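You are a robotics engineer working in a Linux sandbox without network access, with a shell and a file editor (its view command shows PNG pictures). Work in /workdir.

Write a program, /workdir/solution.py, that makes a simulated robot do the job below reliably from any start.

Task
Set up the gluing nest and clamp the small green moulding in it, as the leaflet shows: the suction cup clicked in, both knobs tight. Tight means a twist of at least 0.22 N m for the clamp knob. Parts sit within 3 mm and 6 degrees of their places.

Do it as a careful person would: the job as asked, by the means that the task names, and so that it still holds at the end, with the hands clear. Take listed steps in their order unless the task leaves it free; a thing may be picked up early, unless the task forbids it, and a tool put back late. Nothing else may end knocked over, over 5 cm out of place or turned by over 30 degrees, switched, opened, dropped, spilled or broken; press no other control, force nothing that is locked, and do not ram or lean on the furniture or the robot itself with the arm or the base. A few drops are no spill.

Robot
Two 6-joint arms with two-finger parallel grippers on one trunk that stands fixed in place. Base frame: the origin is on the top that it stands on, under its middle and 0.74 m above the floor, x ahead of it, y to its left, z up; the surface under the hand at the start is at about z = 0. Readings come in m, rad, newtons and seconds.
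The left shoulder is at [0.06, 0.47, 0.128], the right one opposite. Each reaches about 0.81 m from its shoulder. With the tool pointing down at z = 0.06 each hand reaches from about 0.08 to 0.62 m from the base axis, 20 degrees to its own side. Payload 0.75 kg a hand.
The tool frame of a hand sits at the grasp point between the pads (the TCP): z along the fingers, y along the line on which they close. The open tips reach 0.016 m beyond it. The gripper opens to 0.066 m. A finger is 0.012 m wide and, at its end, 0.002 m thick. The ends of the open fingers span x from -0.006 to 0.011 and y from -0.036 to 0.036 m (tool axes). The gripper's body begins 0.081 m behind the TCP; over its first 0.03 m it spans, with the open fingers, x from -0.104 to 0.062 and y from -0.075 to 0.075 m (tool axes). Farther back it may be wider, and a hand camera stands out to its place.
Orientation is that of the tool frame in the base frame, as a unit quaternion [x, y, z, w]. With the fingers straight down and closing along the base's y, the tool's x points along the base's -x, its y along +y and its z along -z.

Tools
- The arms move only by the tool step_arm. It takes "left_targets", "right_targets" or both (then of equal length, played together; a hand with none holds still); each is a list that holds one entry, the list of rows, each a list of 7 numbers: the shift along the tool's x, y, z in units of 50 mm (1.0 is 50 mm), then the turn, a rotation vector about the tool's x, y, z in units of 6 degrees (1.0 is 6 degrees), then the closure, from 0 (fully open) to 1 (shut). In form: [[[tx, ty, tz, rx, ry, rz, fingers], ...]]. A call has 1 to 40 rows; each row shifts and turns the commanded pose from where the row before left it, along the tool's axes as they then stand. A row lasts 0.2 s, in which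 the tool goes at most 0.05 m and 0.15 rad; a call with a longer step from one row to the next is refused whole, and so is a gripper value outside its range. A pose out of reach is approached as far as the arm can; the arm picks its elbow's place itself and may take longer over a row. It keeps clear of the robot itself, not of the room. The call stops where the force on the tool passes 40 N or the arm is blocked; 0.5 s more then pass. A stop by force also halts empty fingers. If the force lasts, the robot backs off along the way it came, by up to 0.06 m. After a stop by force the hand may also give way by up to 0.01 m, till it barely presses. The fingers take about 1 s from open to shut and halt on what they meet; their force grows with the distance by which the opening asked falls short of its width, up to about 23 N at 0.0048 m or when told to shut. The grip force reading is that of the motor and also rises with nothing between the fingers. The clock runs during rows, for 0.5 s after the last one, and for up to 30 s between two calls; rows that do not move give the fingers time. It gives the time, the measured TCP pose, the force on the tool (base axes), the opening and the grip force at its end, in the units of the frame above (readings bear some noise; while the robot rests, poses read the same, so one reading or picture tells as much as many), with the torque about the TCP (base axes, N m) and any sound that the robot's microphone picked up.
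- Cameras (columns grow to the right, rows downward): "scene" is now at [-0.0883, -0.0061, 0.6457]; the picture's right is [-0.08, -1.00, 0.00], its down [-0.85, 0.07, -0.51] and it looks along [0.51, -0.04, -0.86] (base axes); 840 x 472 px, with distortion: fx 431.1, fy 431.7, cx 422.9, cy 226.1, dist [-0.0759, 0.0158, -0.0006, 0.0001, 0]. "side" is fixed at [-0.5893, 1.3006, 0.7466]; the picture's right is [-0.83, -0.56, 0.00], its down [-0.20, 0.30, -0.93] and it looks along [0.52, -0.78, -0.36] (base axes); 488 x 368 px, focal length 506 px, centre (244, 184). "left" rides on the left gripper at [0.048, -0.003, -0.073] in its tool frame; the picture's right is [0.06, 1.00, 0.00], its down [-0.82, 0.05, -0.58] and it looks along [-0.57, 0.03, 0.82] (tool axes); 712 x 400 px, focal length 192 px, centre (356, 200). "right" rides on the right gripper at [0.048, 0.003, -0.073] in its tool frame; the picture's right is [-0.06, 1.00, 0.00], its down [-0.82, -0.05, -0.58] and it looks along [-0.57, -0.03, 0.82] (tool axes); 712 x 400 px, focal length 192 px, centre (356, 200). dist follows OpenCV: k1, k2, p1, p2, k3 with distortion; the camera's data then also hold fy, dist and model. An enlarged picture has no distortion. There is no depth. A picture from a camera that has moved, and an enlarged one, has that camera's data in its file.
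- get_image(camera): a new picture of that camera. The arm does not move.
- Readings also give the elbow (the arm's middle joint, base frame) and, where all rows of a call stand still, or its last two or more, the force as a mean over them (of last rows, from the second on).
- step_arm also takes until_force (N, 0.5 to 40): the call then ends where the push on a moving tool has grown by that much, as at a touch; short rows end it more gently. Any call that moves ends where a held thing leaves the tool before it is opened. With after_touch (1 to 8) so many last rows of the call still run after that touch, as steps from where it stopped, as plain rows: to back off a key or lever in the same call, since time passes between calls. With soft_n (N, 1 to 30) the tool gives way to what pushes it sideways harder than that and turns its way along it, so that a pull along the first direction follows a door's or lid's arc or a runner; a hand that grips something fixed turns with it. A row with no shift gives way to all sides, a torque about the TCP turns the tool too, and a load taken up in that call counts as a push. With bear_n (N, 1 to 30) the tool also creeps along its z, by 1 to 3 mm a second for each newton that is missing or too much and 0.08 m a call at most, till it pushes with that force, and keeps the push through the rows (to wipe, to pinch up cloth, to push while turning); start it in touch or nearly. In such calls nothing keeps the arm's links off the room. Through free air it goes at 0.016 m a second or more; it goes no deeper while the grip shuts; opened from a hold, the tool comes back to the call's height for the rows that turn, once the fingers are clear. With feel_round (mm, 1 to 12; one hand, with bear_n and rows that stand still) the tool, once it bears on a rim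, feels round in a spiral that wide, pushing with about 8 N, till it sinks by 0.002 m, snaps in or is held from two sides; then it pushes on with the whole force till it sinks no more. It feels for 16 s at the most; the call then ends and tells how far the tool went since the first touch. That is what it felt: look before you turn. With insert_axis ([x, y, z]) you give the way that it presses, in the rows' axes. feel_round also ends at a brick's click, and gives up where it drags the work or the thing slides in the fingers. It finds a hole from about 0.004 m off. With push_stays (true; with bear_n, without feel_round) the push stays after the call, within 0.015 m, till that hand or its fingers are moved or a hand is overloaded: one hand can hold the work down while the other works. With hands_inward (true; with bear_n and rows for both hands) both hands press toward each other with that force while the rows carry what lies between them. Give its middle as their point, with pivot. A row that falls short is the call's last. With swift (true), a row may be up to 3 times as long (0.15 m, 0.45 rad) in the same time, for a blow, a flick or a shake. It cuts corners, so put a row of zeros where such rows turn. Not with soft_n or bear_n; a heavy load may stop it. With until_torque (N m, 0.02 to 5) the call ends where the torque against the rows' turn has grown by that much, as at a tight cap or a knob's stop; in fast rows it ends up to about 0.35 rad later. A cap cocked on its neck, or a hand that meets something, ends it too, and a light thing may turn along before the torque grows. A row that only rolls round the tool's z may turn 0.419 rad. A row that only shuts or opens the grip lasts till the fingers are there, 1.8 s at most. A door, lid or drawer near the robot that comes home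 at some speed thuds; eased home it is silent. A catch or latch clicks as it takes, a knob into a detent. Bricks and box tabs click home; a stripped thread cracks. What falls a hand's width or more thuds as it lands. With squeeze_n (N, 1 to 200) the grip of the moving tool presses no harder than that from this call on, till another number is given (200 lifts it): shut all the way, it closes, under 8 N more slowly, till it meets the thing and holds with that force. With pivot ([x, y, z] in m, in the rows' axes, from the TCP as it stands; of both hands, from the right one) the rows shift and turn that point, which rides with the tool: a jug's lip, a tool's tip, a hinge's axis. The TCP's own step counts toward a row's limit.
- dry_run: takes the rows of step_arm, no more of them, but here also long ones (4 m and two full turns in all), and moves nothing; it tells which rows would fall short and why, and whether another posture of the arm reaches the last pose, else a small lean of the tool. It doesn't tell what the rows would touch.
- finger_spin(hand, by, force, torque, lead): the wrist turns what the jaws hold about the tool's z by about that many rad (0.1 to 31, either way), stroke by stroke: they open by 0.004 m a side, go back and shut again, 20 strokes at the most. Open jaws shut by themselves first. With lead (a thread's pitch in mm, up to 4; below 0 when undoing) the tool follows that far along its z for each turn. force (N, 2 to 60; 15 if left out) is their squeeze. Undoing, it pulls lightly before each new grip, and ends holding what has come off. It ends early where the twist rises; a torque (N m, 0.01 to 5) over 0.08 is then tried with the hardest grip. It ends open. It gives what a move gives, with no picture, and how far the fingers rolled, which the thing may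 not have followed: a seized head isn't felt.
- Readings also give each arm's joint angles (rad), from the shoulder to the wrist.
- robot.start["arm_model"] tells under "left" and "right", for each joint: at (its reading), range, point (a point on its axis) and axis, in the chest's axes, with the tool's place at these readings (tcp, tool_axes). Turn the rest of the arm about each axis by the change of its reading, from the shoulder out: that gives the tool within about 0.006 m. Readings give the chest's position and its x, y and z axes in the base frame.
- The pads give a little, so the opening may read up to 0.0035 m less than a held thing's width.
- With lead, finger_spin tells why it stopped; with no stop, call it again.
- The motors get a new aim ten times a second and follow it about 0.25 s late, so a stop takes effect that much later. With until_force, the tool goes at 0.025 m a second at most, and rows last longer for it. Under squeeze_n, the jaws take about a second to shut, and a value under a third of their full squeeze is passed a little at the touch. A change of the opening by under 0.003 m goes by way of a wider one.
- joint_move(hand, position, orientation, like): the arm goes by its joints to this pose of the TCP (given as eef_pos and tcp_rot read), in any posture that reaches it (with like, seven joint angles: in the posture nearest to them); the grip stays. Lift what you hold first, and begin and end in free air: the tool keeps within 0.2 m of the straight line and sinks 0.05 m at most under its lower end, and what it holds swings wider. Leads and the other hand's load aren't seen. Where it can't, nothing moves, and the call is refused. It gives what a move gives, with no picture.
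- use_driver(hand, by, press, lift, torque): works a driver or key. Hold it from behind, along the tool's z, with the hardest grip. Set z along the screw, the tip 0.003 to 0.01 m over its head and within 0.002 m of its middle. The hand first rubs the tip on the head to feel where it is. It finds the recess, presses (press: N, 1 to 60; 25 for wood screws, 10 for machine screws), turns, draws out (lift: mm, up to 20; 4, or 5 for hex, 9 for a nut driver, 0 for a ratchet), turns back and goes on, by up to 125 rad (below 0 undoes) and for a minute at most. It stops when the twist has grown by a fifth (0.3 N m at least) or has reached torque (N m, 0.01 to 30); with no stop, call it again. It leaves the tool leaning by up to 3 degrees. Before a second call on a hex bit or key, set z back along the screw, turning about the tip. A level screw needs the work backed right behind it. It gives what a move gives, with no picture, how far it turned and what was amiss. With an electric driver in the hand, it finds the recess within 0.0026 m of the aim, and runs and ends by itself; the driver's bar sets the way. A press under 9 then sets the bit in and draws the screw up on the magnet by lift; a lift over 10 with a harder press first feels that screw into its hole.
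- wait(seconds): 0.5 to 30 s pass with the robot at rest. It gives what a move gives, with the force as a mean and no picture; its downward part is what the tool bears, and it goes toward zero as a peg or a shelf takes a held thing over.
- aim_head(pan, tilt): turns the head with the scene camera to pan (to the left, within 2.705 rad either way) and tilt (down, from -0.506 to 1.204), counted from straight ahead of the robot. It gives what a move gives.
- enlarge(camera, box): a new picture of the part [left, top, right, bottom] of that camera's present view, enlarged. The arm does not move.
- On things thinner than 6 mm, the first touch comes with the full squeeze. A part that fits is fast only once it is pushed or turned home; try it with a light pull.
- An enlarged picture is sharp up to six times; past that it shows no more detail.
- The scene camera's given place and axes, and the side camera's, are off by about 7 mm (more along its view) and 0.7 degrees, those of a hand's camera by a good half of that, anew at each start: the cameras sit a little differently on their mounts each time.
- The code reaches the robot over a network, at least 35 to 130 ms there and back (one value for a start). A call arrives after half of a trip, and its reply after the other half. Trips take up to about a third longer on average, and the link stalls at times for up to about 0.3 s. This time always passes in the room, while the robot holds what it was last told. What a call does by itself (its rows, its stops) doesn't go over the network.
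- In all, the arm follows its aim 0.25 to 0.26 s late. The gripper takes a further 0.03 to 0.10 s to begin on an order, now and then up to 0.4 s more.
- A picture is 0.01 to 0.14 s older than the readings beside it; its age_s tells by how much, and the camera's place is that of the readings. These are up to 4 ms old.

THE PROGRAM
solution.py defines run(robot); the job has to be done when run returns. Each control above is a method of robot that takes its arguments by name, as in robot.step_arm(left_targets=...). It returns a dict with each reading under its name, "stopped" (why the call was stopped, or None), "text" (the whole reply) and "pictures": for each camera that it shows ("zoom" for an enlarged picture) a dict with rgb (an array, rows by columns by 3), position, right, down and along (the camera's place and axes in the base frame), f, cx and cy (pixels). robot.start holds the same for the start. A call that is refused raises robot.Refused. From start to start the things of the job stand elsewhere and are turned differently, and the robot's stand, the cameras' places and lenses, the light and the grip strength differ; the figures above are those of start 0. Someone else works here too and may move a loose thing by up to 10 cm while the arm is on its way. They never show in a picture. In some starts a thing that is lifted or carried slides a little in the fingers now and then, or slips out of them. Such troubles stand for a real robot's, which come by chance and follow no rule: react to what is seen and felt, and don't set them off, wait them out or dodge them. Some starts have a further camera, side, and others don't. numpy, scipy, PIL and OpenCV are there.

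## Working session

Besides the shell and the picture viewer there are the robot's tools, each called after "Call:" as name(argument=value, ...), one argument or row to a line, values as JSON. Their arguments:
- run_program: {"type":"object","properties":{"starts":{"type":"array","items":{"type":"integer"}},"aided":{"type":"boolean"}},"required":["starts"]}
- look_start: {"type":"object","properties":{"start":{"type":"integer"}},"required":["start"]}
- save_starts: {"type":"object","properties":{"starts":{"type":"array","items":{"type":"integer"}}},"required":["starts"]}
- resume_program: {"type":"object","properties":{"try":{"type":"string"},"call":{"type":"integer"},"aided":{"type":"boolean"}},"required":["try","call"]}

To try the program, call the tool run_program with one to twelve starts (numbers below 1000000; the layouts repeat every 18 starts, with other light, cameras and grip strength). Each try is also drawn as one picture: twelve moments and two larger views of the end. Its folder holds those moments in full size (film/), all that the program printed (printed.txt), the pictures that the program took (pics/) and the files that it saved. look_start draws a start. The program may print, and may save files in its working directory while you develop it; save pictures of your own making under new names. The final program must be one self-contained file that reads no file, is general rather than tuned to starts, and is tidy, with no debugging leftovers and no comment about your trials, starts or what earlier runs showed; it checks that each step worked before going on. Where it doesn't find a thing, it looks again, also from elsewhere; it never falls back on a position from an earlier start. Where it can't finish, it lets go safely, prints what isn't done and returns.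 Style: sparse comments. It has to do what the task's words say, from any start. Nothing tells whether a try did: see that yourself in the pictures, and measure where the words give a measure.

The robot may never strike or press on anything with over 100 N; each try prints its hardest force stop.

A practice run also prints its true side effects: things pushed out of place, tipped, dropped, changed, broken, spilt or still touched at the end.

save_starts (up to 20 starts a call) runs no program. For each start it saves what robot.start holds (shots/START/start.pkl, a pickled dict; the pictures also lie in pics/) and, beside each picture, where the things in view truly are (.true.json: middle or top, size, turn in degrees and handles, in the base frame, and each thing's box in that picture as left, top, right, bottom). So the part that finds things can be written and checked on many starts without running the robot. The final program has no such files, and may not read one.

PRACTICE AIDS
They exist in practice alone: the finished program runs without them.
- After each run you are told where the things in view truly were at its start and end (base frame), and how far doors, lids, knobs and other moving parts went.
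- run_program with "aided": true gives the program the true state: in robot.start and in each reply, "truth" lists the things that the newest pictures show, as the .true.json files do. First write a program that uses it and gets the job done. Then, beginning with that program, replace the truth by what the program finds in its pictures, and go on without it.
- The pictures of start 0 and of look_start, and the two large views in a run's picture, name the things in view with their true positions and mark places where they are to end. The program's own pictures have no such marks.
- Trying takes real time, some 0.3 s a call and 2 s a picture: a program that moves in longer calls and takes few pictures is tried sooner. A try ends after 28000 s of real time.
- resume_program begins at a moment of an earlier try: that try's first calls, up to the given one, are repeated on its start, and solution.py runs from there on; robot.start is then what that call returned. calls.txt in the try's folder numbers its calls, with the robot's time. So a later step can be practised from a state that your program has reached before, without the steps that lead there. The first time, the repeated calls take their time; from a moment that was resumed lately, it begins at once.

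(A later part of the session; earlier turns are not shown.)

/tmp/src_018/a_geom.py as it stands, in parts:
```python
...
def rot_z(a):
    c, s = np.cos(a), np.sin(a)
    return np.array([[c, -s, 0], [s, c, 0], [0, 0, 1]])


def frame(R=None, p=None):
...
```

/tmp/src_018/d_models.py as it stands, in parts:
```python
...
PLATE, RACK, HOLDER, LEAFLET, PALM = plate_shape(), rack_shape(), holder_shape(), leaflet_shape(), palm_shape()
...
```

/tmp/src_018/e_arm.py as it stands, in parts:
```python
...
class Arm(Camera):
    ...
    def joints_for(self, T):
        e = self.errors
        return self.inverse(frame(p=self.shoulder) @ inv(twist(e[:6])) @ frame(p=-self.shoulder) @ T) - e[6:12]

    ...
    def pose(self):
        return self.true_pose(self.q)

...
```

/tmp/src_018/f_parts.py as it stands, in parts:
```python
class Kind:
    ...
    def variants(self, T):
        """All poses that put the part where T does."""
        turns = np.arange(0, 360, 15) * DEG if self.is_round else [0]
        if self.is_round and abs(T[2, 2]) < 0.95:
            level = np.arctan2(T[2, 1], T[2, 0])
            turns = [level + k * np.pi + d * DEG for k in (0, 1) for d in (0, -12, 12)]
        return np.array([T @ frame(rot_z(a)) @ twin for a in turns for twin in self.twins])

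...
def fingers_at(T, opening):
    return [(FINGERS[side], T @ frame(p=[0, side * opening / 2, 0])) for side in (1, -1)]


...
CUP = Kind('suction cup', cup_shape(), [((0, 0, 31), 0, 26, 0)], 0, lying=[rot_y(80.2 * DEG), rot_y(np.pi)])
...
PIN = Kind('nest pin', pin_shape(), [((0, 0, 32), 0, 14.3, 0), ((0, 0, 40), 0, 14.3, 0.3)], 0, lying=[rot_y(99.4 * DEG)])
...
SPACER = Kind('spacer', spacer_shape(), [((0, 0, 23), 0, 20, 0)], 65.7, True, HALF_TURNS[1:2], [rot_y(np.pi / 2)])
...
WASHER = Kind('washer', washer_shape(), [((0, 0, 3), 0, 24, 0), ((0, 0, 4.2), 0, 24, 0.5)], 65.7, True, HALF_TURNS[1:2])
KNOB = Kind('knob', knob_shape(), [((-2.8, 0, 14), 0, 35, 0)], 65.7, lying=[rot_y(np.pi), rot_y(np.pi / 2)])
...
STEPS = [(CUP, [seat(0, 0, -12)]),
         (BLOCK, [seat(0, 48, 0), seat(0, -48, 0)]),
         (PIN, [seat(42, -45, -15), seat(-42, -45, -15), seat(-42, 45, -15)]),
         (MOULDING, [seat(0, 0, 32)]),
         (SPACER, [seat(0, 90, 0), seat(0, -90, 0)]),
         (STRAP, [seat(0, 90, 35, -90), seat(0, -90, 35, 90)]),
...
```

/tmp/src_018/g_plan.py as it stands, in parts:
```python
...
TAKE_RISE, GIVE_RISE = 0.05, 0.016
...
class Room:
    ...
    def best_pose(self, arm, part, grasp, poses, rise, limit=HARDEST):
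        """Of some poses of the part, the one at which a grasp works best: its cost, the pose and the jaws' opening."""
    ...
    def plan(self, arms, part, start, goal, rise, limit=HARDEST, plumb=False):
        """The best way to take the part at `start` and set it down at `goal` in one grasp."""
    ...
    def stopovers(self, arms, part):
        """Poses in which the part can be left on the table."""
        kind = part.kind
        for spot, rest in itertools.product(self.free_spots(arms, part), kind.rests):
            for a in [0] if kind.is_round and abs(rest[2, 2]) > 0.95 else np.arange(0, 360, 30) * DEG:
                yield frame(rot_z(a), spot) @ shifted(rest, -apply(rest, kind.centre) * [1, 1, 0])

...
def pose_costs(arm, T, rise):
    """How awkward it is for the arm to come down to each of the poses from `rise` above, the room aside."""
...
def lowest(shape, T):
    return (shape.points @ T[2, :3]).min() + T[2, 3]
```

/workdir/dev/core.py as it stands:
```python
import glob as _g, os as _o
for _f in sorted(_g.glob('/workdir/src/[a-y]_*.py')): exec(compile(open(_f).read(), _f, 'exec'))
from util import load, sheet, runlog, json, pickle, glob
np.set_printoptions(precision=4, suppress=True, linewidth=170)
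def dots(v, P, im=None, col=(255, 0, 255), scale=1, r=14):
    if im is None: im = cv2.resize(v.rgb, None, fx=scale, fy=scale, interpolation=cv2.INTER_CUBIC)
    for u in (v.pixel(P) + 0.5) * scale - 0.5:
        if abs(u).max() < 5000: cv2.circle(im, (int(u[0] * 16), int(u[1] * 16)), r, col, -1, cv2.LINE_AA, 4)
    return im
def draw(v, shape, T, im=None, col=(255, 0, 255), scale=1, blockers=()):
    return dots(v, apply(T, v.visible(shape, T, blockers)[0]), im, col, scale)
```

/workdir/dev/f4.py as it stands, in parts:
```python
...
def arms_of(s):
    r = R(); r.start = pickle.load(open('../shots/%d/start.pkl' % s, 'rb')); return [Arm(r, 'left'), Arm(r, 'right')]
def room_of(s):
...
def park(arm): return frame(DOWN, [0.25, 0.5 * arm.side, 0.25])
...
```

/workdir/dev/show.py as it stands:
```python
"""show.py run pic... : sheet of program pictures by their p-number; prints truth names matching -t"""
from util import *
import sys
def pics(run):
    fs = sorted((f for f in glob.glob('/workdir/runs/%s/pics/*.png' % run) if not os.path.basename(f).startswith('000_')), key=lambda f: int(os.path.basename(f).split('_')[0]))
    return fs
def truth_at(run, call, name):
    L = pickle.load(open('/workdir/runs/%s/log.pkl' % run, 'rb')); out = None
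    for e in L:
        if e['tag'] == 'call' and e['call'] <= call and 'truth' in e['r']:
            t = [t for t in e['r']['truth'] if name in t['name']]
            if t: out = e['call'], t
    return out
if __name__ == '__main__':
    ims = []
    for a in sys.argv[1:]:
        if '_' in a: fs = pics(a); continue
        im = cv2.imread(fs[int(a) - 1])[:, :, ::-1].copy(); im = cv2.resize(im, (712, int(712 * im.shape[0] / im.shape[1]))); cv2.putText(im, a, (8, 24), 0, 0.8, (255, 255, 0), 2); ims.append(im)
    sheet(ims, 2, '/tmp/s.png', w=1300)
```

```bash
cd /workdir/dev && cat > i1.py <<'E'
from f4 import *
print([ (round(np.degrees(np.arctan2(g.pose[0,2], -g.pose[2,2]))), ) for g in CUP.grasps])
for k in (CUP, PIN, KNOB, SPACER, WASHER):
    print(k.name, [int(round(np.degrees(np.arctan2(g.pose[0,2], -g.pose[2,2])))) for g in k.grasps])
s = 4
room, arms = room_of(s), arms_of(s)
for a in arms: a.q = a.joints_for(park(a))
cup = next(p for p in room.parts if p.kind is CUP)
print(cup.pose)
cup.pose = frame(p=[0.33, -0.2, 0]) @ CUP.rests[2]
goal = room.plate @ STEPS[0][1][0]
for T in room.stopovers(arms, cup):
    first = room.plan(arms, cup, cup.pose, T, GIVE_RISE)
    second = room.plan(arms, cup, T, goal, 0.028)
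    print(np.round(T[:3,3]*1e3), np.round(T[:3,2],2), first and (round(first.cost,1), first.arm.name), second and (round(second.cost,1), second.arm.name))
E
OMP_NUM_THREADS=1 python3 i1.py
```

```text
[(170,), (160,), (150,), (140,), (130,), (120,), (110,), (100,), (90,), (80,), (70,), (60,), (50,), (40,), (30,), (20,), (10,), (0,), (-10,), (-20,), (-30,), (-40,), (-50,), (-60,), (-70,), (-80,), (-90,), (-100,), (-110,), (-120,), (-130,), (-140,), (-150,), (-160,), (-170,), (-180,)]
suction cup [170, 160, 150, 140, 130, 120, 110, 100, 90, 80, 70, 60, 50, 40, 30, 20, 10, 0, -10, -20, -30, -40, -50, -60, -70, -80, -90, -100, -110, -120, -130, -140, -150, -160, -170, -180]
nest pin [120, 110, 100, 90, 80, 70, 60, 50, 40, 30, 20, 10, 0, -10, -20, -30, -40, -50, -60, -70, -80, -90, -100, -110, -120, 150, 140, 130, 120, 110, 100, 90, 80, 70, 60, 50, 40, 30, 20, 10, 0, -10, -20, -30, -40, -50, -60, -70, -80, -90, -100, -110, -120, -130, -140]
knob [170, 160, 150, 140, 130, 120, 110, 100, 90, 80, 70, 60, 50, 40, 30, 20, 10, 0, -10, -20, -30, -40, -50, -60, -70, -80, -90, -100, -110, -120, -130, -140, -150, -160, -170, -180]
spacer [170, 160, 150, 140, 130, 120, 110, 100, 90, 80, 70, 60, 50, 40, 30, 20, 10, 0, -10, -20, -30, -40, -50, -60, -70, -80, -90, -100, -110, -120, -130, -140, -150, -160, -170, -180]
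washer [170, 160, 150, 140, 130, 120, 110, 100, 90, 80, 70, 60, 50, 40, 30, 20, 10, 0, -10, -20, -30, -40, -50, -60, -70, -80, -90, -100, -110, -120, -130, -140, -150, -160, -170, -180, 170, 160, 150, 140, 130, 120, 110, 100, 90, 80, 70, 60, 50, 40, 30, 20, 10, 0, -10, -20, -30, -40, -50, -60, -70, -80, -90, -100, -110, -120, -130, -140, -150, -160, -170, -180]
[[ 0.3584 -0.9336  0.      0.425 ]
 [ 0.9336  0.3584  0.      0.055 ]
 [ 0.      0.      1.      0.    ]
 [ 0.      0.      0.      1.    ]]
[300. 320.   0.] [0. 0. 1.] None (np.float64(0.0), 'left')
[279. 320.   7.] [0.99 0.   0.17] None (np.float64(3.4), 'left')
[281. 309.   7.] [0.85 0.49 0.17] None (np.float64(3.5), 'left')
[289. 301.   7.] [0.49 0.85 0.17] None (np.float64(3.2), 'left')
[300. 299.   7.] [0.   0.99 0.17] None (np.float64(3.2), 'left')
[311. 301.   7.] [-0.49  0.85  0.17] None (np.float64(3.3), 'left')
[319. 309.   7.] [-0.85  0.49  0.17] None (np.float64(5.7), 'left')
[321. 320.   7.] [-0.99  0.    0.17] None (np.float64(3.2), 'left')
[319. 331.   7.] [-0.85 -0.49  0.17] None (np.float64(3.2), 'left')
[311. 339.   7.] [-0.49 -0.85  0.17] None (np.float64(3.4), 'left')
[300. 341.   7.] [-0.   -0.99  0.17] None (np.float64(3.4), 'left')
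[289. 339.   7.] [ 0.49 -0.85  0.17] None (np.float64(3.5), 'left')
[281. 331.   7.] [ 0.85 -0.49  0.17] None (np.float64(3.6), 'left')
[300. 320.  44.] [ 0.  0. -1.] None None
[ 100. -160.    0.] [0. 0. 1.] None (np.float64(0.0), 'right')
[  79. -160.    7.] [0.99 0.   0.17] None (np.float64(3.5), 'right')
[  81. -171.    7.] [0.85 0.49 0.17] None (np.float64(3.3), 'right')
[  89. -179.    7.] [0.49 0.85 0.17] None (np.float64(3.2), 'left')
[ 100. -181.    7.] [0.   0.99 0.17] None (np.float64(3.4), 'left')
[ 111. -179.    7.] [-0.49  0.85  0.17] None (np.float64(3.8), 'left')
[ 119. -171.    7.] [-0.85  0.49  0.17] None (np.float64(3.5), 'right')
[ 121. -160.    7.] [-0.99  0.    0.17] None (np.float64(3.2), 'right')
[ 119. -149.    7.] [-0.85 -0.49  0.17] None (np.float64(3.2), 'right')
[ 111. -141.    7.] [-0.49 -0.85  0.17] None (np.float64(3.5), 'right')
[ 100. -139.    7.] [-0.   -0.99  0.17] None (np.float64(5.0), 'right')
[  89. -141.    7.] [ 0.49 -0.85  0.17] None (np.float64(3.2), 'right')
[  81. -149.    7.] [ 0.85 -0.49  0.17] None (np.float64(3.2), 'right')
[ 100. -160.   44.] [ 0.  0. -1.] (np.float64(0.0), 'right') None
[120.  20.   0.] [0. 0. 1.] None (np.float64(0.0), 'right')
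[99. 20.  7.] [0.99 0.   0.17] None (np.float64(3.3), 'right')
[101.   9.   7.] [0.85 0.49 0.17] None (np.float64(3.4), 'left')
[109.   1.   7.] [0.49 0.85 0.17] None (np.float64(3.2), 'left')
[120.  -1.   7.] [0.   0.99 0.17] None (np.float64(5.1), 'left')
[131.   1.   7.] [-0.49  0.85  0.17] None (np.float64(6.2), 'left')
[139.   9.   7.] [-0.85  0.49  0.17] None None
[141.  20.   7.] [-0.99  0.    0.17] None None
[139.  31.   7.] [-0.85 -0.49  0.17] None None
[131.  39.   7.] [-0.49 -0.85  0.17] None (np.float64(8.4), 'left')
[120.  41.   7.] [-0.   -0.99  0.17] None (np.float64(4.4), 'right')
[109.  39.   7.] [ 0.49 -0.85  0.17] None (np.float64(3.2), 'right')
[101.  31.   7.] [ 0.85 -0.49  0.17] None (np.float64(3.4), 'right')
[120.  20.  44.] [ 0.  0. -1.] (np.float64(0.0), 'right') None
[120. -80.   0.] [0. 0. 1.] None (np.float64(0.0), 'right')
[ 99. -80.   7.] [0.99 0.   0.17] None (np.float64(3.3), 'right')
[101. -91.   7.] [0.85 0.49 0.17] None (np.float64(3.2), 'left')
[109. -99.   7.] [0.49 0.85 0.17] None (np.float64(3.2), 'left')
[ 120. -101.    7.] [0.   0.99 0.17] None (np.float64(5.9), 'right')
[131. -99.   7.] [-0.49  0.85  0.17] None (np.float64(7.7), 'right')
[139. -91.   7.] [-0.85  0.49  0.17] None None
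[141. -80.   7.] [-0.99  0.    0.17] None (np.float64(6.9), 'right')
[139. -69.   7.] [-0.85 -0.49  0.17] None (np.float64(4.9), 'right')
[131. -61.   7.] [-0.49 -0.85  0.17] None (np.float64(3.8), 'right')
[120. -59.   7.] [-0.   -0.99  0.17] None (np.float64(4.8), 'right')
[109. -61.   7.] [ 0.49 -0.85  0.17] None (np.float64(3.2), 'right')
[101. -69.   7.] [ 0.85 -0.49  0.17] None (np.float64(3.3), 'right')
[120. -80.  44.] [ 0.  0. -1.] (np.float64(0.0), 'right') None
```

```bash
cd /workdir/dev && cat > i2.py <<'E'
from f4 import *
s = 4
room, arms = room_of(s), arms_of(s)
for a in arms: a.q = a.joints_for(park(a))
cup = next(p for p in room.parts if p.kind is CUP)
arm = arms[0]
cup.pose = frame(p=[0.3, 0.32, 0]) @ CUP.rests[2]
for g in CUP.grasps:
    tilt = round(np.degrees(np.arctan2(g.pose[0,2], -g.pose[2,2])))
    out = []
    for poses, rise in ((CUP.variants(cup.pose), TAKE_RISE), (np.vstack([CUP.variants(frame(rot_z(a), [0.3,0.32,0]) @ CUP.rests[1]) for a in np.arange(12)*np.pi/6]), GIVE_RISE)):
        hands = poses @ g.pose
        c = pose_costs(arm, hands, rise); k = c.argmin()
        T = hands[k]
        out.append('%.1f floor %.1f palm %.1f best %s xup %.2f' % (c[k], 1e3*min(lowest(*f) for f in fingers_at(T, g.width)), 1e3*lowest(PALM, T), round(room.best_pose(arm, cup, g, poses, rise)[0],1), T[2,0]))
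    print(tilt, *out, sep=' | ')
E
OMP_NUM_THREADS=1 python3 i2.py | grep -v "^.*inf.*inf"
```

```text
170 | 0.1 floor 8.7 palm 98.0 best 0.1 xup 0.17 | inf floor -44.7 palm -136.0 best 14.0 xup 0.94
160 | 0.4 floor 8.0 palm 77.4 best 0.4 xup 0.34 | inf floor -57.7 palm -157.5 best 14.0 xup 0.87
150 | 0.9 floor 7.4 palm 54.0 best 0.9 xup 0.50 | inf floor -68.4 palm -188.7 best 14.0 xup 0.77
140 | 1.6 floor 7.0 palm 29.4 best 1.6 xup 0.64 | 3.6 floor 6.5 palm 3.0 best 14.0 xup -0.86
130 | 2.4 floor 6.7 palm 4.3 best 14.0 xup 0.77 | 2.5 floor 6.6 palm 21.2 best 2.5 xup -0.76
120 | 3.5 floor 6.7 palm -20.6 best 14.0 xup 0.87 | 1.6 floor 6.8 palm 39.1 best 1.6 xup -0.64
110 | inf floor 4.9 palm -45.2 best 14.0 xup 0.94 | 0.9 floor 7.2 palm 56.2 best 0.9 xup -0.50
100 | inf floor -8.0 palm -72.5 best 14.0 xup 0.98 | 0.4 floor 7.8 palm 71.9 best 0.4 xup -0.34
90 | inf floor -20.3 palm -97.3 best 14.0 xup 1.00 | 0.1 floor 8.5 palm 85.8 best 0.1 xup -0.17
80 | inf floor -31.6 palm -118.7 best 14.0 xup 0.98 | 0.0 floor 9.3 palm 97.5 best 0.0 xup 0.00
70 | inf floor -44.8 palm -136.2 best 14.0 xup 0.94 | 0.1 floor 8.5 palm 97.6 best 0.1 xup 0.18
60 | inf floor -57.7 palm -158.0 best 14.0 xup 0.87 | 0.4 floor 7.8 palm 76.7 best 0.4 xup 0.35
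50 | inf floor -68.5 palm -189.0 best 14.0 xup 0.77 | 0.9 floor 7.2 palm 53.4 best 0.9 xup 0.50
40 | inf floor -76.7 palm -214.0 best 14.0 xup 0.64 | 1.6 floor 6.8 palm 28.7 best 1.6 xup 0.65
30 | inf floor -82.3 palm -232.0 best 14.0 xup 0.50 | 2.5 floor 6.6 palm 3.6 best 14.0 xup 0.77
20 | inf floor -85.0 palm -242.6 best 14.0 xup 0.34 | 3.5 floor 6.5 palm -21.2 best 14.0 xup 0.87
-20 | inf floor -82.4 palm -240.7 best 14.0 xup -0.34 | 3.7 floor 6.5 palm 2.3 best 14.0 xup -0.87
-30 | inf floor -78.5 palm -229.2 best 14.0 xup -0.50 | 2.6 floor 6.6 palm 20.5 best 2.6 xup -0.77
-40 | inf floor -71.8 palm -210.4 best 14.0 xup -0.64 | 1.7 floor 6.8 palm 38.4 best 1.7 xup -0.65
-50 | inf floor -62.6 palm -184.8 best 14.0 xup -0.77 | 1.0 floor 7.2 palm 55.5 best 1.0 xup -0.50
-60 | inf floor -51.1 palm -153.1 best 14.0 xup -0.87 | 0.4 floor 7.8 palm 71.3 best 0.4 xup -0.35
-70 | inf floor -37.7 palm -116.5 best 14.0 xup -0.94 | 0.1 floor 8.5 palm 85.3 best 0.1 xup -0.18
-80 | inf floor -25.1 palm -75.9 best 14.0 xup -0.98 | 0.0 floor 9.3 palm 97.1 best 0.0 xup -0.00
-90 | inf floor -13.7 palm -47.7 best 14.0 xup -1.00 | 0.1 floor 8.5 palm 98.0 best 0.1 xup 0.17
-100 | inf floor -1.5 palm -32.0 best 14.0 xup -0.98 | 0.4 floor 7.8 palm 77.6 best 0.4 xup 0.34
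-110 | inf floor 6.8 palm -15.0 best 14.0 xup -0.94 | 0.9 floor 7.2 palm 54.3 best 0.9 xup 0.50
-120 | 3.7 floor 6.7 palm 2.9 best 14.0 xup -0.87 | 1.5 floor 6.8 palm 29.7 best 1.6 xup 0.64
-130 | 2.6 floor 6.7 palm 21.0 best 2.6 xup -0.77 | 2.4 floor 6.6 palm 4.6 best 14.0 xup 0.76
-140 | 1.6 floor 7.0 palm 38.9 best 1.6 xup -0.64 | 3.5 floor 6.5 palm -20.3 best 14.0 xup 0.86
-150 | 0.9 floor 7.4 palm 56.0 best 0.9 xup -0.50 | inf floor 5.0 palm -44.8 best 14.0 xup 0.94
-160 | 0.4 floor 8.0 palm 71.8 best 0.4 xup -0.34 | inf floor -7.9 palm -72.2 best 14.0 xup 0.98
-170 | 0.1 floor 8.7 palm 85.8 best 0.1 xup -0.17 | inf floor -20.2 palm -97.0 best 14.0 xup 1.00
-180 | 0.0 floor 9.5 palm 97.5 best 0.0 xup -0.00 | inf floor -31.6 palm -118.5 best 14.0 xup 0.99
```

```bash
cd /workdir/dev; cat h1.py; cat h2.py; cat events.py; python3 events.py ../runs/018* | cut -c1-220 | head -120
```

```text
from core import *
import sys
for run in sys.argv[1:]:
    L = pickle.load(open('../runs/%s/log.pkl' % run, 'rb'))
    for side in ('left', 'right'):
        R = [e for e in L if e['tag'] == 'run' and e['a'][0] == side and e['free']]
        if len(R) < 20: continue
        at, q, sl, cmd = (np.array([e[k] for e in R]) for k in ('at', 'q', 'slack', 'cmd'))
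        old = np.array([e['old'] for e in R]); moved = np.r_[[np.ones(6, bool)], np.abs(np.diff(at, axis=0)) > 2e-3]
        load = UPPER_ARM * np.sin(q[:, 1] + CRANK) + 0.6 * FOREARM * np.sin(q[:, 1] + q[:, 2])
        out = []
        for j in range(5):
            m = moved[:, j] & (np.abs(cmd - q)[:, j] < 0.08); y = (cmd - q)[m, j] * 1e3
            A = np.c_[np.ones(m.sum()), sl[m, j]] if j != 1 else np.c_[np.ones(m.sum()), sl[m, j], load[m], load[m] * sl[m, j]]
            w = np.ones(len(y))
            for _ in range(5):
                c = np.linalg.lstsq(A * w[:, None], y * w, rcond=None)[0]; r = y - A @ c; w = 1 / np.sqrt(1 + (r / 3) ** 2)
            out.append('j%d %s sd %.1f/%.1f' % (j, np.round(c, 1), r.std(), ((at - q)[m, j] * 1e3).std()))
        print(run, side[0], len(R), ' | '.join(out))
from core import *
import sys
L = pickle.load(open('../runs/%s/log.pkl' % sys.argv[1], 'rb'))
for e in L:
    if e['tag'] == 'run' and int(sys.argv[2]) <= e['call'] <= int(sys.argv[3]):
        print(e['call'], e['free'], e['n'], 'at', (e['at'][:3] * 1e3).round(0), 'err', ((e['at'] - e['q'])[:5] * 1e3).round(1), 'lead', ((e['cmd'] - e['q'])[:5] * 1e3).round(1), e['slack'][:5].astype(int), 'bias', (e['play'][:3] * 1e3).round(1))
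"""events.py run... : troubles with the truth of that kind before and after"""
from show import *
import re
for run in sys.argv[1:]:
    run = os.path.basename(run); lines = open('/workdir/runs/%s/say.txt' % run).read().split('\n')
    print('==', run, lines[-2][:14], 'blocked', sum('BLOCKED' in l for l in lines))
    n = 0
    for l in lines:
        if 'TROUBLE' in l and 'put_aside' not in l:
            n += 1
            if n < 7: print(l[:130])
== 018_start1  935.3 c531 p1 blocked 1
== 018_start10  934.0 c558 p1 blocked 4
   4.8 c8 p5 TROUBLE look_round the washer holder was not found
== 018_start11 1022.9 c592 p1 blocked 6
 424.4 c251 p90 TROUBLE advance the moulding is not where it was
 565.0 c335 p112 TROUBLE advance the spacer cannot be set down as it is held
== 018_start12  855.6 c501 p1 blocked 0
== 018_start14  530.3 c245 p7 blocked 0
  96.8 c53 p38 TROUBLE advance the suction cup is not where it was
 370.1 c173 p59 TROUBLE advance the left arm was stopped (stopped in row 5 (left hand): the held thing left the tool; the commande
== 018_start2  820.5 c486 p1 blocked 0
== 018_start4  458.6 c239 p6 blocked 0
  70.5 c46 p32 TROUBLE advance the suction cup is not where it was
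== 018_start5  836.4 c497 p1 blocked 0
== 018_start6 1745.5 c897 p4 blocked 2
 832.4 c471 p127 TROUBLE advance the knob sits badly in the hand
 848.3 c479 p129 TROUBLE advance the knob is not where it was
 952.0 c525 p164 TROUBLE advance no knob was found
1039.8 c562 p188 TROUBLE advance no knob was found
1128.0 c604 p218 TROUBLE advance no knob was found
1213.4 c644 p246 TROUBLE advance no knob was found
== 018_start7  960.0 c545 p1 blocked 2
== 018_start8  902.4 c546 p1 blocked 2
== 018_start9 1109.2 c619 p1 blocked 3
```

```bash
cd /workdir/dev && python3 h1.py $(cd ../runs; ls -d 018_start*) | cut -c1-250; python3 h2.py 018_start1 40 110
```

```text
018_start1 l 80 j0 [0.5 2.5] sd 2.0/2.4 | j1 [  4.8   9.6 -82.2  28.7] sd 5.1/5.1 | j2 [-6.6  7.6] sd 6.7/5.7 | j3 [-1.6  3.1] sd 3.2/3.2 | j4 [-2.5  2.9] sd 5.1/4.6
018_start1 r 167 j0 [-1.3  2.6] sd 3.0/2.4 | j1 [ -3.7   5.8 -62.4  35.6] sd 3.5/3.1 | j2 [-6.1  6.7] sd 5.4/5.0 | j3 [-0.2  1.4] sd 3.2/3.5 | j4 [1.7 4. ] sd 4.3/4.3
018_start10 l 90 j0 [-0.4  1.1] sd 4.1/4.7 | j1 [ -0.2   8.7 -70.2  24.9] sd 5.8/6.1 | j2 [-5.4  6.6] sd 9.5/10.2 | j3 [-0.2  1.2] sd 3.2/2.5 | j4 [-1.3  2.4] sd 6.9/7.2
018_start10 r 165 j0 [1.1 2. ] sd 5.1/4.8 | j1 [ -6.6   9.5 -47.4  25.4] sd 6.4/6.1 | j2 [-6.7  8.6] sd 7.5/7.6 | j3 [2.  1.7] sd 3.5/3.5 | j4 [0.8 2.7] sd 5.0/5.3
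018_start11 l 135 j0 [0.5 2.4] sd 4.4/4.3 | j1 [ -2.3   4.9 -57.5  38.3] sd 6.6/6.9 | j2 [-10.3   6.9] sd 6.6/5.2 | j3 [0.8 1.9] sd 3.9/3.9 | j4 [1.3 4.4] sd 5.0/4.8
018_start11 r 139 j0 [-2.   1.5] sd 3.2/2.8 | j1 [  0.6   9.9 -77.   29.9] sd 5.0/5.5 | j2 [-3.5  7. ] sd 5.4/5.1 | j3 [1.9 1.4] sd 4.1/3.4 | j4 [-1.5  4.3] sd 4.1/4.0
018_start12 l 75 j0 [0.4 1.6] sd 3.0/3.6 | j1 [ -3.8   9.8 -68.8  32.4] sd 6.3/6.3 | j2 [-4.   6.7] sd 5.8/5.4 | j3 [-2.5  2. ] sd 3.5/3.8 | j4 [-0.7  3. ] sd 4.2/4.7
018_start12 r 147 j0 [3.3 1.5] sd 2.9/2.9 | j1 [ -6.4   8.8 -50.2  31.7] sd 3.9/5.1 | j2 [-9.9  8. ] sd 5.2/5.4 | j3 [-2.4  1.9] sd 4.5/3.9 | j4 [5.  3.4] sd 4.4/4.1
018_start14 l 138 j0 [-0.1  2.1] sd 1.7/1.7 | j1 [ -2.4   6.4 -61.2  39.4] sd 2.1/2.5 | j2 [-6.   6.5] sd 3.2/3.3 | j3 [0.7 1.7] sd 2.5/2.9 | j4 [-1.5  3.2] sd 3.3/3.6
018_start2 l 98 j0 [-0.6  2.4] sd 5.5/6.5 | j1 [  0.7   9.9 -55.9  29.6] sd 5.5/5.7 | j2 [-13.5   7. ] sd 6.2/6.9 | j3 [1.1 1.1] sd 2.8/3.0 | j4 [1.3 3.4] sd 6.1/5.5
018_start2 r 123 j0 [0.2 1.8] sd 4.3/4.2 | j1 [ -2.8   9.9 -55.5  28.4] sd 5.7/6.8 | j2 [-7.9  8.8] sd 5.5/6.1 | j3 [-1.4  0.9] sd 3.5/3.7 | j4 [-0.   4.3] sd 6.2/5.3
018_start4 l 138 j0 [0.1 1.7] sd 2.6/2.6 | j1 [ -3.7   7.  -51.   28.8] sd 3.1/3.8 | j2 [-12.9   8. ] sd 4.3/4.2 | j3 [-0.8  1.9] sd 2.7/2.9 | j4 [6.5 4.7] sd 4.5/4.0
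018_start5 l 94 j0 [-1.6  2.1] sd 2.8/2.7 | j1 [ -5.   10.  -47.7  21.2] sd 5.6/5.7 | j2 [-10.1   6.9] sd 5.5/5.3 | j3 [1.5 1.4] sd 3.1/2.7 | j4 [0.7 2.9] sd 5.2/5.2
018_start5 r 135 j0 [-1.9  1.9] sd 3.3/3.2 | j1 [ -0.5  11.  -62.   23.9] sd 4.3/3.9 | j2 [-9.1  6.7] sd 4.7/3.7 | j3 [1.1 1.3] sd 3.4/3.8 | j4 [-0.5  4.2] sd 5.2/4.1
018_start6 l 123 j0 [2.9 2.5] sd 4.2/4.9 | j1 [  0.6  10.7 -78.3  27.3] sd 4.8/4.2 | j2 [-4.8  8.6] sd 6.9/7.5 | j3 [-1.7  1.2] sd 3.1/3.4 | j4 [-1.3  4.1] sd 5.1/5.1
018_start6 r 234 j0 [-2.8  3.8] sd 12.1/14.5 | j1 [ -7.7  17.8 -49.4  -2.2] sd 23.3/17.8 | j2 [0.4 3.1] sd 21.4/20.3 | j3 [3.3 1.2] sd 13.6/9.1 | j4 [4.  8.1] sd 24.5/18.3
018_start7 l 126 j0 [-0.8  1.4] sd 2.9/3.1 | j1 [ -2.4  10.6 -58.7  23.6] sd 3.5/3.7 | j2 [-8.8  7.4] sd 5.1/5.8 | j3 [0.1 1.4] sd 3.7/3.9 | j4 [-0.3  2.9] sd 4.9/5.3
018_start7 r 119 j0 [-0.6  1.3] sd 5.6/4.5 | j1 [  3.    8.6 -78.6  32. ] sd 4.4/4.4 | j2 [-4.7  7.5] sd 7.1/7.3 | j3 [-0.6  2.1] sd 5.0/4.1 | j4 [-3.1  3.8] sd 5.0/5.2
018_start8 l 70 j0 [1.6 2.8] sd 5.4/5.8 | j1 [ -7.8   5.8 -55.2  42.5] sd 5.9/6.3 | j2 [-6.1  7.2] sd 5.7/6.3 | j3 [0.2 0.9] sd 4.5/4.7 | j4 [2.2 4.1] sd 4.5/4.7
018_start8 r 189 j0 [-0.6 -0.2] sd 5.7/5.1 | j1 [ -1.4  10.5 -54.6  23.2] sd 9.4/5.7 | j2 [-12.7   9.4] sd 16.1/9.1 | j3 [-0.1  1.5] sd 4.3/3.5 | j4 [5.8 4.2] sd 5.8/4.9
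018_start9 l 127 j0 [0.  2.2] sd 2.5/3.0 | j1 [ -4.    5.6 -62.4  39.3] sd 3.7/3.5 | j2 [-5.1  6.8] sd 4.7/4.7 | j3 [-1.4  1.3] sd 2.7/3.0 | j4 [0.4 3.6] sd 3.8/4.0
018_start9 r 154 j0 [-3.7  3.3] sd 5.9/6.7 | j1 [  0.5  10.6 -75.7  31.9] sd 5.6/5.6 | j2 [-4.   7.3] sd 5.8/5.9 | j3 [1.3 2.1] sd 5.4/4.7 | j4 [-3.4  3.1] sd 4.9/5.2
40 True 27 at [ 959. -101. 1947.] err [-3.4  1.6  2.4  1.5 -1.2] lead [ -1.  -25.4   0.2   1.7   3.6] [ 1 -1  1 -1  1] bias [-0.1  2.3 -4.7]
42 True 23 at [1189.  399. 1350.] err [ 0.7 -2.1  0.4 -2.7 -1.5] lead [  1.1  -5.9 -12.4  -1.6  -4.5] [ 1  1 -1 -1 -1] bias [-2.2  3.2 -3.3]
44 True 11 at [ 980. -273. 2213.] err [ 1.  -7.5  3.5  2.5 -0.3] lead [ -3.2 -28.9   3.    6.   -4.2] [-1 -1  1  1 -1] bias [-1.7  2.  -3.1]
46 True 13 at [-211. -566. 2011.] err [ 1.8  5.3 -2.7 -2.4 -1.2] lead [ -1.9 -13.  -13.1   2.6   1.7] [-1 -1 -1  1  1] bias [-1.1 -2.5 -0.9]
47 True 17 at [-789.  682.  866.] err [ -4.    7.2 -11.6   1.3   4.6] lead [ -4.8  -3.2 -21.2   1.3  -1.1] [-1  1 -1  1 -1] bias [ 1.7 -0.3 -0.2]
49 True 6 at [-490.  684.  862.] err [ 2.2  1.5 -2.5 -2.5  4.4] lead [  3.9  -4.6 -19.1  -1.7   8.4] [ 1  1 -1  1  1] bias [-0.7  4.  -7.1]
52 True 9 at [-145.  411. 1456.] err [-2.1 -0.8  2.4  4.3 -0.9] lead [  0.9 -39.5  -3.7   3.6  -1.2] [ 1 -1  1  1 -1] bias [ 0.6  5.  -8.6]
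54 True 4 at [-143.  437. 1486.] err [-0.1  1.9 -1.2 -2.   2.8] lead [ 0.8 -0.7 -5.9  1.6  2. ] [ 1  1  1  1 -1] bias [-0.7  4.5 -7.1]
55 True 5 at [-145.  463. 1517.] err [-1.6  0.4  0.2  3.   2.4] lead [-4.8 -1.2 -5.2  4.9  3.3] [-1  1  1  1 -1] bias [-0.7  5.6 -7.9]
56 True 2 at [-145.  472. 1525.] err [ 1.2 -4.7  5.8 -5.9 -8.4] lead [-3.  -6.1  0.5 -2.2 -6.1] [-1  1  1  1 -1] bias [-1.7  5.9 -7.8]
57 True 1 at [-147.  477. 1528.] err [ 2.6  0.  -2.  -0.9  0.5] lead [-0.9 -6.1 -3.8 -3.1 -2.2] [-1  1  1  1 -1] bias [-1.   3.  -4.3]
58 True 1 at [-145.  478. 1531.] err [-0.5 -0.6  0.2  0.4 -2.7] lead [ 2.6 -4.9 -2.8 -3.4 -5.1] [ 1  1  1 -1 -1] bias [ 0.6  3.  -5.5]
60 True 5 at [-144.  464. 1515.] err [-1.3 -1.9  0.   0.6  1. ] lead [  1.2 -43.5 -14.9  -3.    3.9] [ 1 -1 -1 -1  1] bias [ 0.3  2.7 -5.4]
61 True 3 at [-143.  430. 1471.] err [ 0.4  0.8 -3.  -3.7  2. ] lead [  1.6 -41.6 -17.9  -7.    5.5] [ 1 -1 -1 -1  1] bias [ 0.3  1.5 -5.4]
63 True 19 at [-1067.   800.   836.] err [ 2.1 -2.3 10.1  1.9 -6.6] lead [ -0.1 -11.4  -6.6  -3.5  -1.9] [-1  1 -1 -1  1] bias [ 0.3  2.  -7.2]
66 True 4 at [-1069.   804.   855.] err [-0.2  0.7  0.5  6.7 -1. ] lead [-0.3 -9.8  1.9  6.3 -7.3] [-1  1  1  1 -1] bias [ 1.6  0.6 -1.1]
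67 True 1 at [-1069.   806.   865.] err [-0.1  2.2 -2.  -3.   4. ] lead [-0.4 -7.8 -0.3  0.6 -2.9] [-1  1  1  1 -1] bias [ 1.6  1.  -0.8]
68 True 1 at [-1070.   803.   870.] err [ -0.4   0.2 -14.7  -1.7  10.7] lead [ -1.3  -7.6 -14.1  -1.1   7.9] [-1  1  1  1 -1] bias [ 1.6  2.4 -2. ]
69 True 4 at [-1070.   805.   860.] err [ 0.1 -0.   4.3  1.2  0. ] lead [ -1.2  -8.7 -15.9  -0.9   2.6] [-1  1 -1 -1  1] bias [  1.3   2.4 -10.8]
70 True 1 at [-1068.   810.   856.] err [-2.1  4.9  1.1  2.4  1.8] lead [  1.7  -3.8 -14.8   1.    4.3] [ 1  1 -1 -1  1] bias [ 1.3  2.4 -8.2]
71 True 1 at [-1066.   811.   855.] err [ 0.6 -1.8 -0.2 -4.6  2.8] lead [  2.3  -7.6 -15.   -4.5   6.4] [ 1  1 -1 -1  1] bias [ 0.1  5.3 -8.2]
72 False 8 at [-1067.   813.   891.] err [-0.4 -5.8 10.3  1.6 -7.2] lead [  1.9 -13.3   4.6  -1.1  -8.9] [ 1  1  1 -1 -1] bias [ 0.1  4.3 -8.2]
73 False 3 at [-1067.   818.   897.] err [-0.  -0.3  9.4 -0.  -9.7] lead [  1.9 -13.6   3.7  -1.2 -11.4] [ 1  1  1 -1 -1] bias [ 0.1  4.3 -8.2]
78 True 5 at [-1066.   819.   854.] err [ 0.  -1.  -1.   0.   2.9] lead [  2.5  -8.2 -18.7  -2.7   8.2] [ 1  1 -1 -1  1] bias [ 0.1  4.3 -8.2]
79 True 5 at [-1066.   801.   778.] err [-0.1 -0.8  1.5 -0.  -2.8] lead [  2.3 -49.2 -16.7  -2.8   4.3] [ 1 -1 -1 -1  1] bias [ 0.1  4.3 -8.8]
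81 True 20 at [ 155. -530. 1991.] err [ 0.2 -4.8  8.1 -3.2 -6. ] lead [  2.8 -17.8   2.7  -1.9  -0.6] [ 1 -1  1  1  1] bias [ 0.1  3.8 -7.8]
82 True 13 at [  25.  491. 1349.] err [ 2.9  0.1 -2.8  0.2  2.5] lead [  5.4  -7.1 -14.9  -0.2  -2.3] [ 1  1 -1 -1 -1] bias [-0.1  0.7 -2.5]
84 True 4 at [  22.  513. 1383.] err [-4.3  5.  -4.2  1.1  6.4] lead [ 1.1 -2.2 -5.9  4.8  3.1] [ 1  1  1  1 -1] bias [ 1.7  0.8 -4.2]
85 True 5 at [  22.  539. 1413.] err [-0.8 -0.8  4.8 -3.7 -5.4] lead [-1.6 -5.1  0.5  0.7 -4.8] [-1  1  1  1 -1] bias [ 1.7  3.8 -6.7]
86 True 2 at [  21.  547. 1421.] err [-0.5 -0.7  0.4 -0.1 -0.7] lead [-1.8 -5.6 -1.   0.6 -3.4] [-1  1  1  1 -1] bias [ 1.2  3.3 -3.9]
87 True 1 at [  20.  551. 1425.] err [-0.1 -0.3 -0.3  0.1 -1.3] lead [-1.7 -5.6 -1.4  0.7 -4.4] [-1  1  1  1 -1] bias [ 0.9  2.9 -3.6]
89 True 5 at [  20.  537. 1411.] err [ 0.3 -1.1 -1.4  0.1  1.1] lead [ -0.8 -44.7 -14.7   0.4   4.2] [-1 -1 -1  1  1] bias [ 0.8  2.7 -3.8]
90 True 3 at [  20.  504. 1369.] err [ 0.4 -2.1  3.5  2.1 -3.3] lead [ -0.5 -46.  -10.6   2.5   0.5] [-1 -1 -1  1  1] bias [ 0.8  2.  -4.6]
92 True 22 at [1019.  720.  962.] err [ -3.1   4.4 -10.    2.5   7.7] lead [  0.2  -5.3 -10.    0.7   2.5] [ 1  1  1 -1 -1] bias [ 0.8  0.7 -2.5]
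95 True 2 at [1018.  727.  978.] err [ 0.2  1.3 -0.5 -0.5 -0.7] lead [-3.4 -5.8 -6.6  3.2 -1.3] [-1  1  1  1 -1] bias [-1.   3.3 -8.5]
96 True 1 at [1018.  730.  986.] err [0.7 0.5 0.4 0.3 2.8] lead [-2.6 -5.9 -5.9  3.4  1.8] [-1  1  1  1 -1] bias [-0.9  4.1 -8.8]
97 False 6 at [1017.  738. 1010.] err [  1.    3.5  13.3  -1.3 -15.4] lead [ -1.6  -2.6   7.2   2.2 -14.8] [-1  1  1  1 -1] bias [-0.9  4.4 -8.6]
98 True 6 at [1016.  722.  958.] err [-0.4 -1.6  1.7  0.6 -0.2] lead [ -2.  -48.5 -16.4   4.    7.5] [-1 -1 -1  1  1] bias [-0.9  4.4 -8.6]
100 True 31 at [1019.  701.  996.] err [ 1.1  1.   0.3 -0.1  2.6] lead [-2.4 -5.9 -4.7 -0.3  3.2] [-1  1  1 -1 -1] bias [-0.9  3.4 -7.6]
103 True 2 at [1021.  705. 1018.] err [ 0.2  0.5  0.5 -4.1 -0.9] lead [ 2.4 -5.7 -4.3 -4.4  1.2] [ 1  1  1 -1 -1] bias [-0.3  4.  -7.4]
104 True 1 at [1021.  708. 1026.] err [ 0.8 -0.7  1.6 -5.3 -1.5] lead [ 3.2 -6.6 -3.  -8.1  0.1] [ 1  1  1 -1 -1] bias [-0.2  4.3 -7. ]
105 False 6 at [1021.  717. 1049.] err [-0.4 -3.1  7.4 -0.6 -9. ] lead [ 2.4 -9.5  3.8 -6.6 -8.3] [ 1  1  1 -1 -1] bias [ 0.3  3.9 -6.1]
106 False 3 at [1021.  721. 1058.] err [ 0.3 -3.   8.9 -1.4 -8.5] lead [ 2.7 -9.4  5.3 -7.3 -7.8] [ 1  1  1 -1 -1] bias [ 0.3  3.9 -6.1]
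109 True 5 at [1021.  724. 1013.] err [-1.9 -1.4  8.1  9.  -4.4] lead [  0.8 -11.6  -7.5   1.7   3.3] [ 1  1 -1 -1  1] bias [ 0.3  3.9 -6.1]
110 True 5 at [1023.  696.  953.] err [-0.3 -6.5  4.2  3.8 -4.8] lead [  0.4 -53.4  -6.5   1.8   0.3] [ 1 -1 -1  1  1] bias [ 0.3  3.9 -1.3]
```

```bash
cd /workdir/runs && for r in 018_start1 018_start10 018_start11 018_start7 018_start8 018_start9 018_start6; do echo == $r; awk '/PLAN/{plan=$0} {buf[NR]=$0} /BLOCKED/{print substr(plan,1,100); for(i=NR-4;i<NR;i++) print "     " substr(buf[i],1,130)}' $r/say.txt; done
```

```text
== 018_start1
 123.5 c80 p42 PLAN rest block right 0.33 from [ 545.79 -443.93   16.06] direct tilt 0.14 open 56.00
      144.5 c91 p44   in hand 0.79 117 [-0.36 -0.11  0.61  0.01  0.06  0.1 ] w 39.20
      150.4 c93 p45   plate right 0.74 217 moved [ 0.01 -0.32 -0.  ]
      150.4 c94 p46   in hand 0.73 109 [ 0.35  0.05 -0.05  0.2   0.12  0.05] w 39.20
      155.3 c97 p46   lower [0.59 0.27 5.83] ang [ 0.14  0.09 -0.06] F 12.80
== 018_start10
  70.7 c49 p36 PLAN suction cup right 0.01 from [ 318.39 -106.04   21.68] direct tilt 0.19 open 42.0
       86.9 c59 p38   in hand 0.96 47 [-0.07 -0.01  0.37 -0.27  0.52  0.  ] w 24.50
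       90.3 c61 p39   plate right 0.82 386 moved [ 0.04 -0.06  0.03]
       90.3 c62 p40   in hand 0.98 48 [ 0.04  0.02  0.01 -0.09 -0.    0.  ] w 24.50
      100.1 c69 p40   lower [0.51 2.01 5.07] ang [ 0.52 -0.32  0.06] F 9.40
  70.7 c49 p36 PLAN suction cup right 0.01 from [ 318.39 -106.04   21.68] direct tilt 0.19 open 42.0
      102.3 c71 p41   in hand 0.91 49 [ 0.5   0.03 -0.26 -0.05  3.55 -0.01] w 24.50
      106.3 c73 p42   plate right 0.74 404 moved [-0.    0.    0.04]
      106.3 c74 p43   in hand 0.89 47 [-0.01  0.   -0.01 -0.07 -0.22  0.01] w 24.50
      115.3 c80 p43   lower [0.   1.31 5.48] ang [ 0.18 -0.11 -0.29] F 8.80
 138.1 c97 p48 PLAN rest block right 0.36 from [ 334.63 -384.15   16.25] direct tilt 0.09 open 56.00
      156.5 c107 p50   in hand 0.91 137 [-0.36  0.02  0.1   0.   -0.05 -0.15] w 39.30
      161.7 c109 p51   plate right 0.80 256 moved [ 0.03 -0.04  0.  ]
      161.7 c110 p52   in hand 0.87 132 [ 0.12 -0.02 -0.04  0.19  0.02  0.13] w 39.30
      168.5 c114 p52   lower [0.03 1.05 6.85] ang [ 0.23 -0.09 -0.05] F 15.90
 600.5 c373 p117 PLAN washer right 2.91 from [ 367.43 -183.49   19.85] direct tilt 1.77 open 40.00
      623.3 c386 p121   in hand 0.95 100 [-0.15 -0.03  0.36  0.05 -0.25 -0.02] w 22.50
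      629.2 c390 p121   lower [ 0.62  0.09 -1.22] ang [-0.21  0.04 -0.21] F 2.20
      630.6 c391 p121   lower [0.61 0.3  0.08] ang [-0.01  0.27 -0.1 ] F 2.30
      632.0 c392 p121   lower [0.39 0.7  4.57] ang [ 0.5   0.43 -0.27] F 13.60
== 018_start11
 117.7 c67 p38 PLAN suction cup left 3.19 from [ 60.   240.    10.74] direct tilt 40.20 open 42.00
      137.1 c77 p40   in hand 0.96 108 [ 0.71 -0.15 -0.1   0.27  0.32 -0.23] w 24.80
      142.2 c79 p41   plate left 0.82 437 moved [ 0.39 -0.22  0.13]
      142.2 c80 p42   in hand 0.93 105 [ 0.04  0.04 -0.04 -0.13 -0.35  0.11] w 24.80
      147.1 c83 p42   lower [ 2.1  -2.75  6.18] ang [-0.48 -0.91 -0.12] F 8.60
 117.7 c67 p38 PLAN suction cup left 3.19 from [ 60.   240.    10.74] direct tilt 40.20 open 42.00
      149.3 c85 p43   in hand 0.90 104 [ 0.27  0.06 -0.37 -0.13  2.06  0.1 ] w 24.80
      157.7 c87 p44   plate left 0.80 406 moved [-0.1   0.01  0.01]
      157.7 c88 p45   in hand 0.88 100 [ 0.15 -0.04  0.05  0.06  0.03 -0.05] w 24.60
      162.6 c91 p45   lower [ 0.42 -0.54  5.03] ang [-0.16  0.01  0.1 ] F 8.40
 188.4 c107 p50 PLAN rest block right 0.84 from [ 341.98 -377.86   16.82] direct tilt 9.95 open 56.0
      208.2 c118 p52   in hand 0.82 115 [-0.15 -0.22  0.2   0.28  0.16  0.66] w 39.30
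      213.6 c120 p53   plate right 0.94 266 moved [ 0.35 -0.37 -0.12]
      213.6 c121 p54   in hand 0.91 129 [ 0.27  0.18 -0.01 -0.21 -0.14 -0.14] w 39.20
      218.7 c124 p54   lower [0.05 0.97 6.47] ang [ 0.42 -0.17 -0.19] F 14.40
 188.4 c107 p50 PLAN rest block right 0.84 from [ 341.98 -377.86   16.82] direct tilt 9.95 open 56.0
      220.9 c126 p55   in hand 0.87 122 [ 0.05 -0.04 -0.06  0.25 -0.01  0.11] w 39.20
      222.9 c128 p56   plate right 0.94 269 moved [ 0.09 -0.06 -0.01]
      222.9 c129 p57   in hand 0.83 118 [ 0.05 -0.03  0.01  0.13  0.01  0.1 ] w 39.20
      228.2 c132 p57   lower [ 0.55 -0.18  6.02] ang [0.6  0.15 0.16] F 7.20
 188.4 c107 p50 PLAN rest block right 0.84 from [ 341.98 -377.86   16.82] direct tilt 9.95 open 56.0
      230.4 c134 p58   in hand 0.90 128 [ 0.01  0.01 -0.   -0.05  0.03 -0.04] w 39.20
      232.5 c136 p59   plate right 0.90 257 moved [ 0.02 -0.01  0.01]
      232.5 c137 p60   in hand 0.88 126 [ 0.02 -0.01 -0.02  0.12  0.    0.07] w 39.20
      238.6 c140 p60   lower [0.52 0.21 6.1 ] ang [ 0.37 -0.2   0.03] F 10.80
 702.3 c419 p131 PLAN washer right 3.65 from [ 378.43 -195.54   25.92] direct tilt 29.69 open 40.00
      730.4 c432 p135   in hand 0.97 99 [ 0.15  0.    0.06 -0.03 -0.03  0.02] w 22.30
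      736.3 c436 p135   lower [ 0.29 -0.69 -0.93] ang [-0.15 -0.05 -0.11] F 1.10
      737.7 c437 p135   lower [0.67 0.13 0.26] ang [-0.03 -0.12 -0.29] F 3.00
      739.1 c438 p135   lower [0.4  0.48 4.76] ang [ 0.25  0.06 -0.47] F 13.90
== 018_start7
 170.8 c95 p53 PLAN rest block left 0.32 from [175.93  -9.98  16.46] direct tilt 0.13 open 56.00
      185.1 c105 p55   in hand 0.87 132 [ 0.1  -0.11  0.28 -0.01  0.06 -0.06] w 39.10
      189.1 c107 p56   plate left 0.83 401 moved [-0.01 -0.01 -0.02]
      189.1 c108 p57   in hand 0.85 129 [-0.01  0.01 -0.01  0.08 -0.02  0.03] w 39.10
      195.0 c112 p57   lower [ 0.03 -0.53  6.04] ang [ 0.11 -0.26  0.04] F 15.10
 831.6 c473 p138 PLAN knob right 0.55 from [ 150.6  -336.7    13.15] direct tilt 0.45 open 51.00
      855.3 c487 p142   in hand 0.81 123 [ 0.12  0.03 -0.1   0.04  0.23  0.  ] w 34.80
      860.8 c490 p142   lower [0.37 0.77 3.99] ang [ 0.08  0.15 -0.02] F 9.10
      860.8 c491 p143   in hand 0.84 127 [ 0.04  0.   -0.06  0.07  0.06 -0.  ] w 34.80
      860.8 c491 p143   placed 4.13 0.11
== 018_start8
 109.1 c68 p37 PLAN rest block right 0.35 from [ 371.38 -342.45   16.32] direct tilt 0.18 open 56.00
      131.0 c79 p39   in hand 0.82 123 [-0.02 -0.07  0.28 -0.17  0.33  0.08] w 39.40
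      136.4 c81 p40   plate right 0.84 258 moved [ 0.05 -0.09  0.03]
      136.4 c82 p41   in hand 0.83 125 [ 0.11  0.01  0.16 -0.31 -0.13 -0.19] w 39.40
      141.3 c85 p41   lower [1.52 1.59 7.15] ang [ 0.14 -0.23  0.2 ] F 16.60
 284.2 c174 p64 PLAN nest pin left 6.36 from [383.42 410.25  10.09] direct tilt 49.78 open 30.30
      307.1 c184 p66   in hand 0.83 78 [ 0.45 -0.04 -1.19 -0.13  0.14 -0.15] w 13.30
      316.9 c187 p67   plate left 0.86 299 moved [-0.1   0.03  0.09]
      316.9 c188 p68   in hand 0.94 88 [ 0.25 -0.02 -0.23  0.05  0.41  0.06] w 13.30
      328.6 c197 p68   lower [ 0.31 -1.97  7.38] ang [-0.91 -0.29 -0.41] F 7.60
== 018_start9
 234.6 c127 p75 PLAN rest block right 1.72 from [ 349.57 -365.82   16.21] direct tilt 20.06 open 56.
      255.4 c138 p77   in hand 0.95 136 [-0.38 -0.09  0.14  0.05  0.06  0.02] w 39.20
      262.9 c140 p78   plate right 0.86 451 moved [-0.16  0.08  0.03]
      262.9 c141 p79   in hand 0.94 132 [-0.04 -0.02  0.1   0.01 -0.05 -0.06] w 39.20
      268.0 c144 p79   lower [0.63 0.53 6.05] ang [0.33 0.28 0.02] F 14.60
 234.6 c127 p75 PLAN rest block right 1.72 from [ 349.57 -365.82   16.21] direct tilt 20.06 open 56.
      272.3 c148 p81   plate right 0.88 462 moved [0.02 0.06 0.01]
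      272.3 c149 p82   in hand 0.95 136 [ 0.03 -0.02 -0.   -0.02 -0.01 -0.01] w 39.20
      276.0 c151 p82   lower [0.73 0.43 6.46] ang [ 0.56 -0.14 -0.05] F 2.30
      278.4 c152 p82   lower [0.47 0.6  5.99] ang [ 1.1  -0.16 -0.01] F 10.00
 234.6 c127 p75 PLAN rest block right 1.72 from [ 349.57 -365.82   16.21] direct tilt 20.06 open 56.
      280.6 c154 p83   in hand 0.95 142 [-0.01 -0.02 -0.03  0.14 -0.27  0.15] w 39.20
      282.6 c156 p84   plate right 0.88 471 moved [-0.05  0.01 -0.  ]
      282.6 c157 p85   in hand 0.93 139 [ 0.01 -0.01  0.03  0.01 -0.    0.01] w 39.20
      286.9 c159 p85   lower [0.07 1.82 7.12] ang [ 0.5  -0.5   0.37] F 12.40
== 018_start6
 116.4 c64 p34 PLAN suction cup left 3.19 from [360.   400.    10.74] direct tilt 40.20 open 42.00
      136.2 c74 p36   in hand 0.97 112 [ 0.31 -0.1   0.11  0.32  0.35 -0.27] w 25.00
      145.1 c76 p37   plate left 0.87 463 moved [-0.06  0.03 -0.03]
      145.1 c77 p38   in hand 0.92 107 [-0.26 -0.36 -0.41  1.46 -0.44 -1.24] w 24.80
      151.3 c81 p38   lower [ 2.67 -4.09  7.69] ang [-0.68 -0.38 -0.28] F 8.50
 116.4 c64 p34 PLAN suction cup left 3.19 from [360.   400.    10.74] direct tilt 40.20 open 42.00
      153.5 c83 p39   in hand 0.88 105 [ 0.31  0.07 -0.5  -0.21  2.52  0.31] w 24.80
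      161.8 c85 p40   plate left 0.88 492 moved [-0.05 -0.05 -0.02]
      161.8 c86 p41   in hand 0.89 106 [ 0.2   0.    0.1  -0.09  0.21  0.09] w 24.80
      169.9 c91 p41   lower [ 0.31 -0.73  5.05] ang [-0.23  0.75  0.25] F 9.30
```

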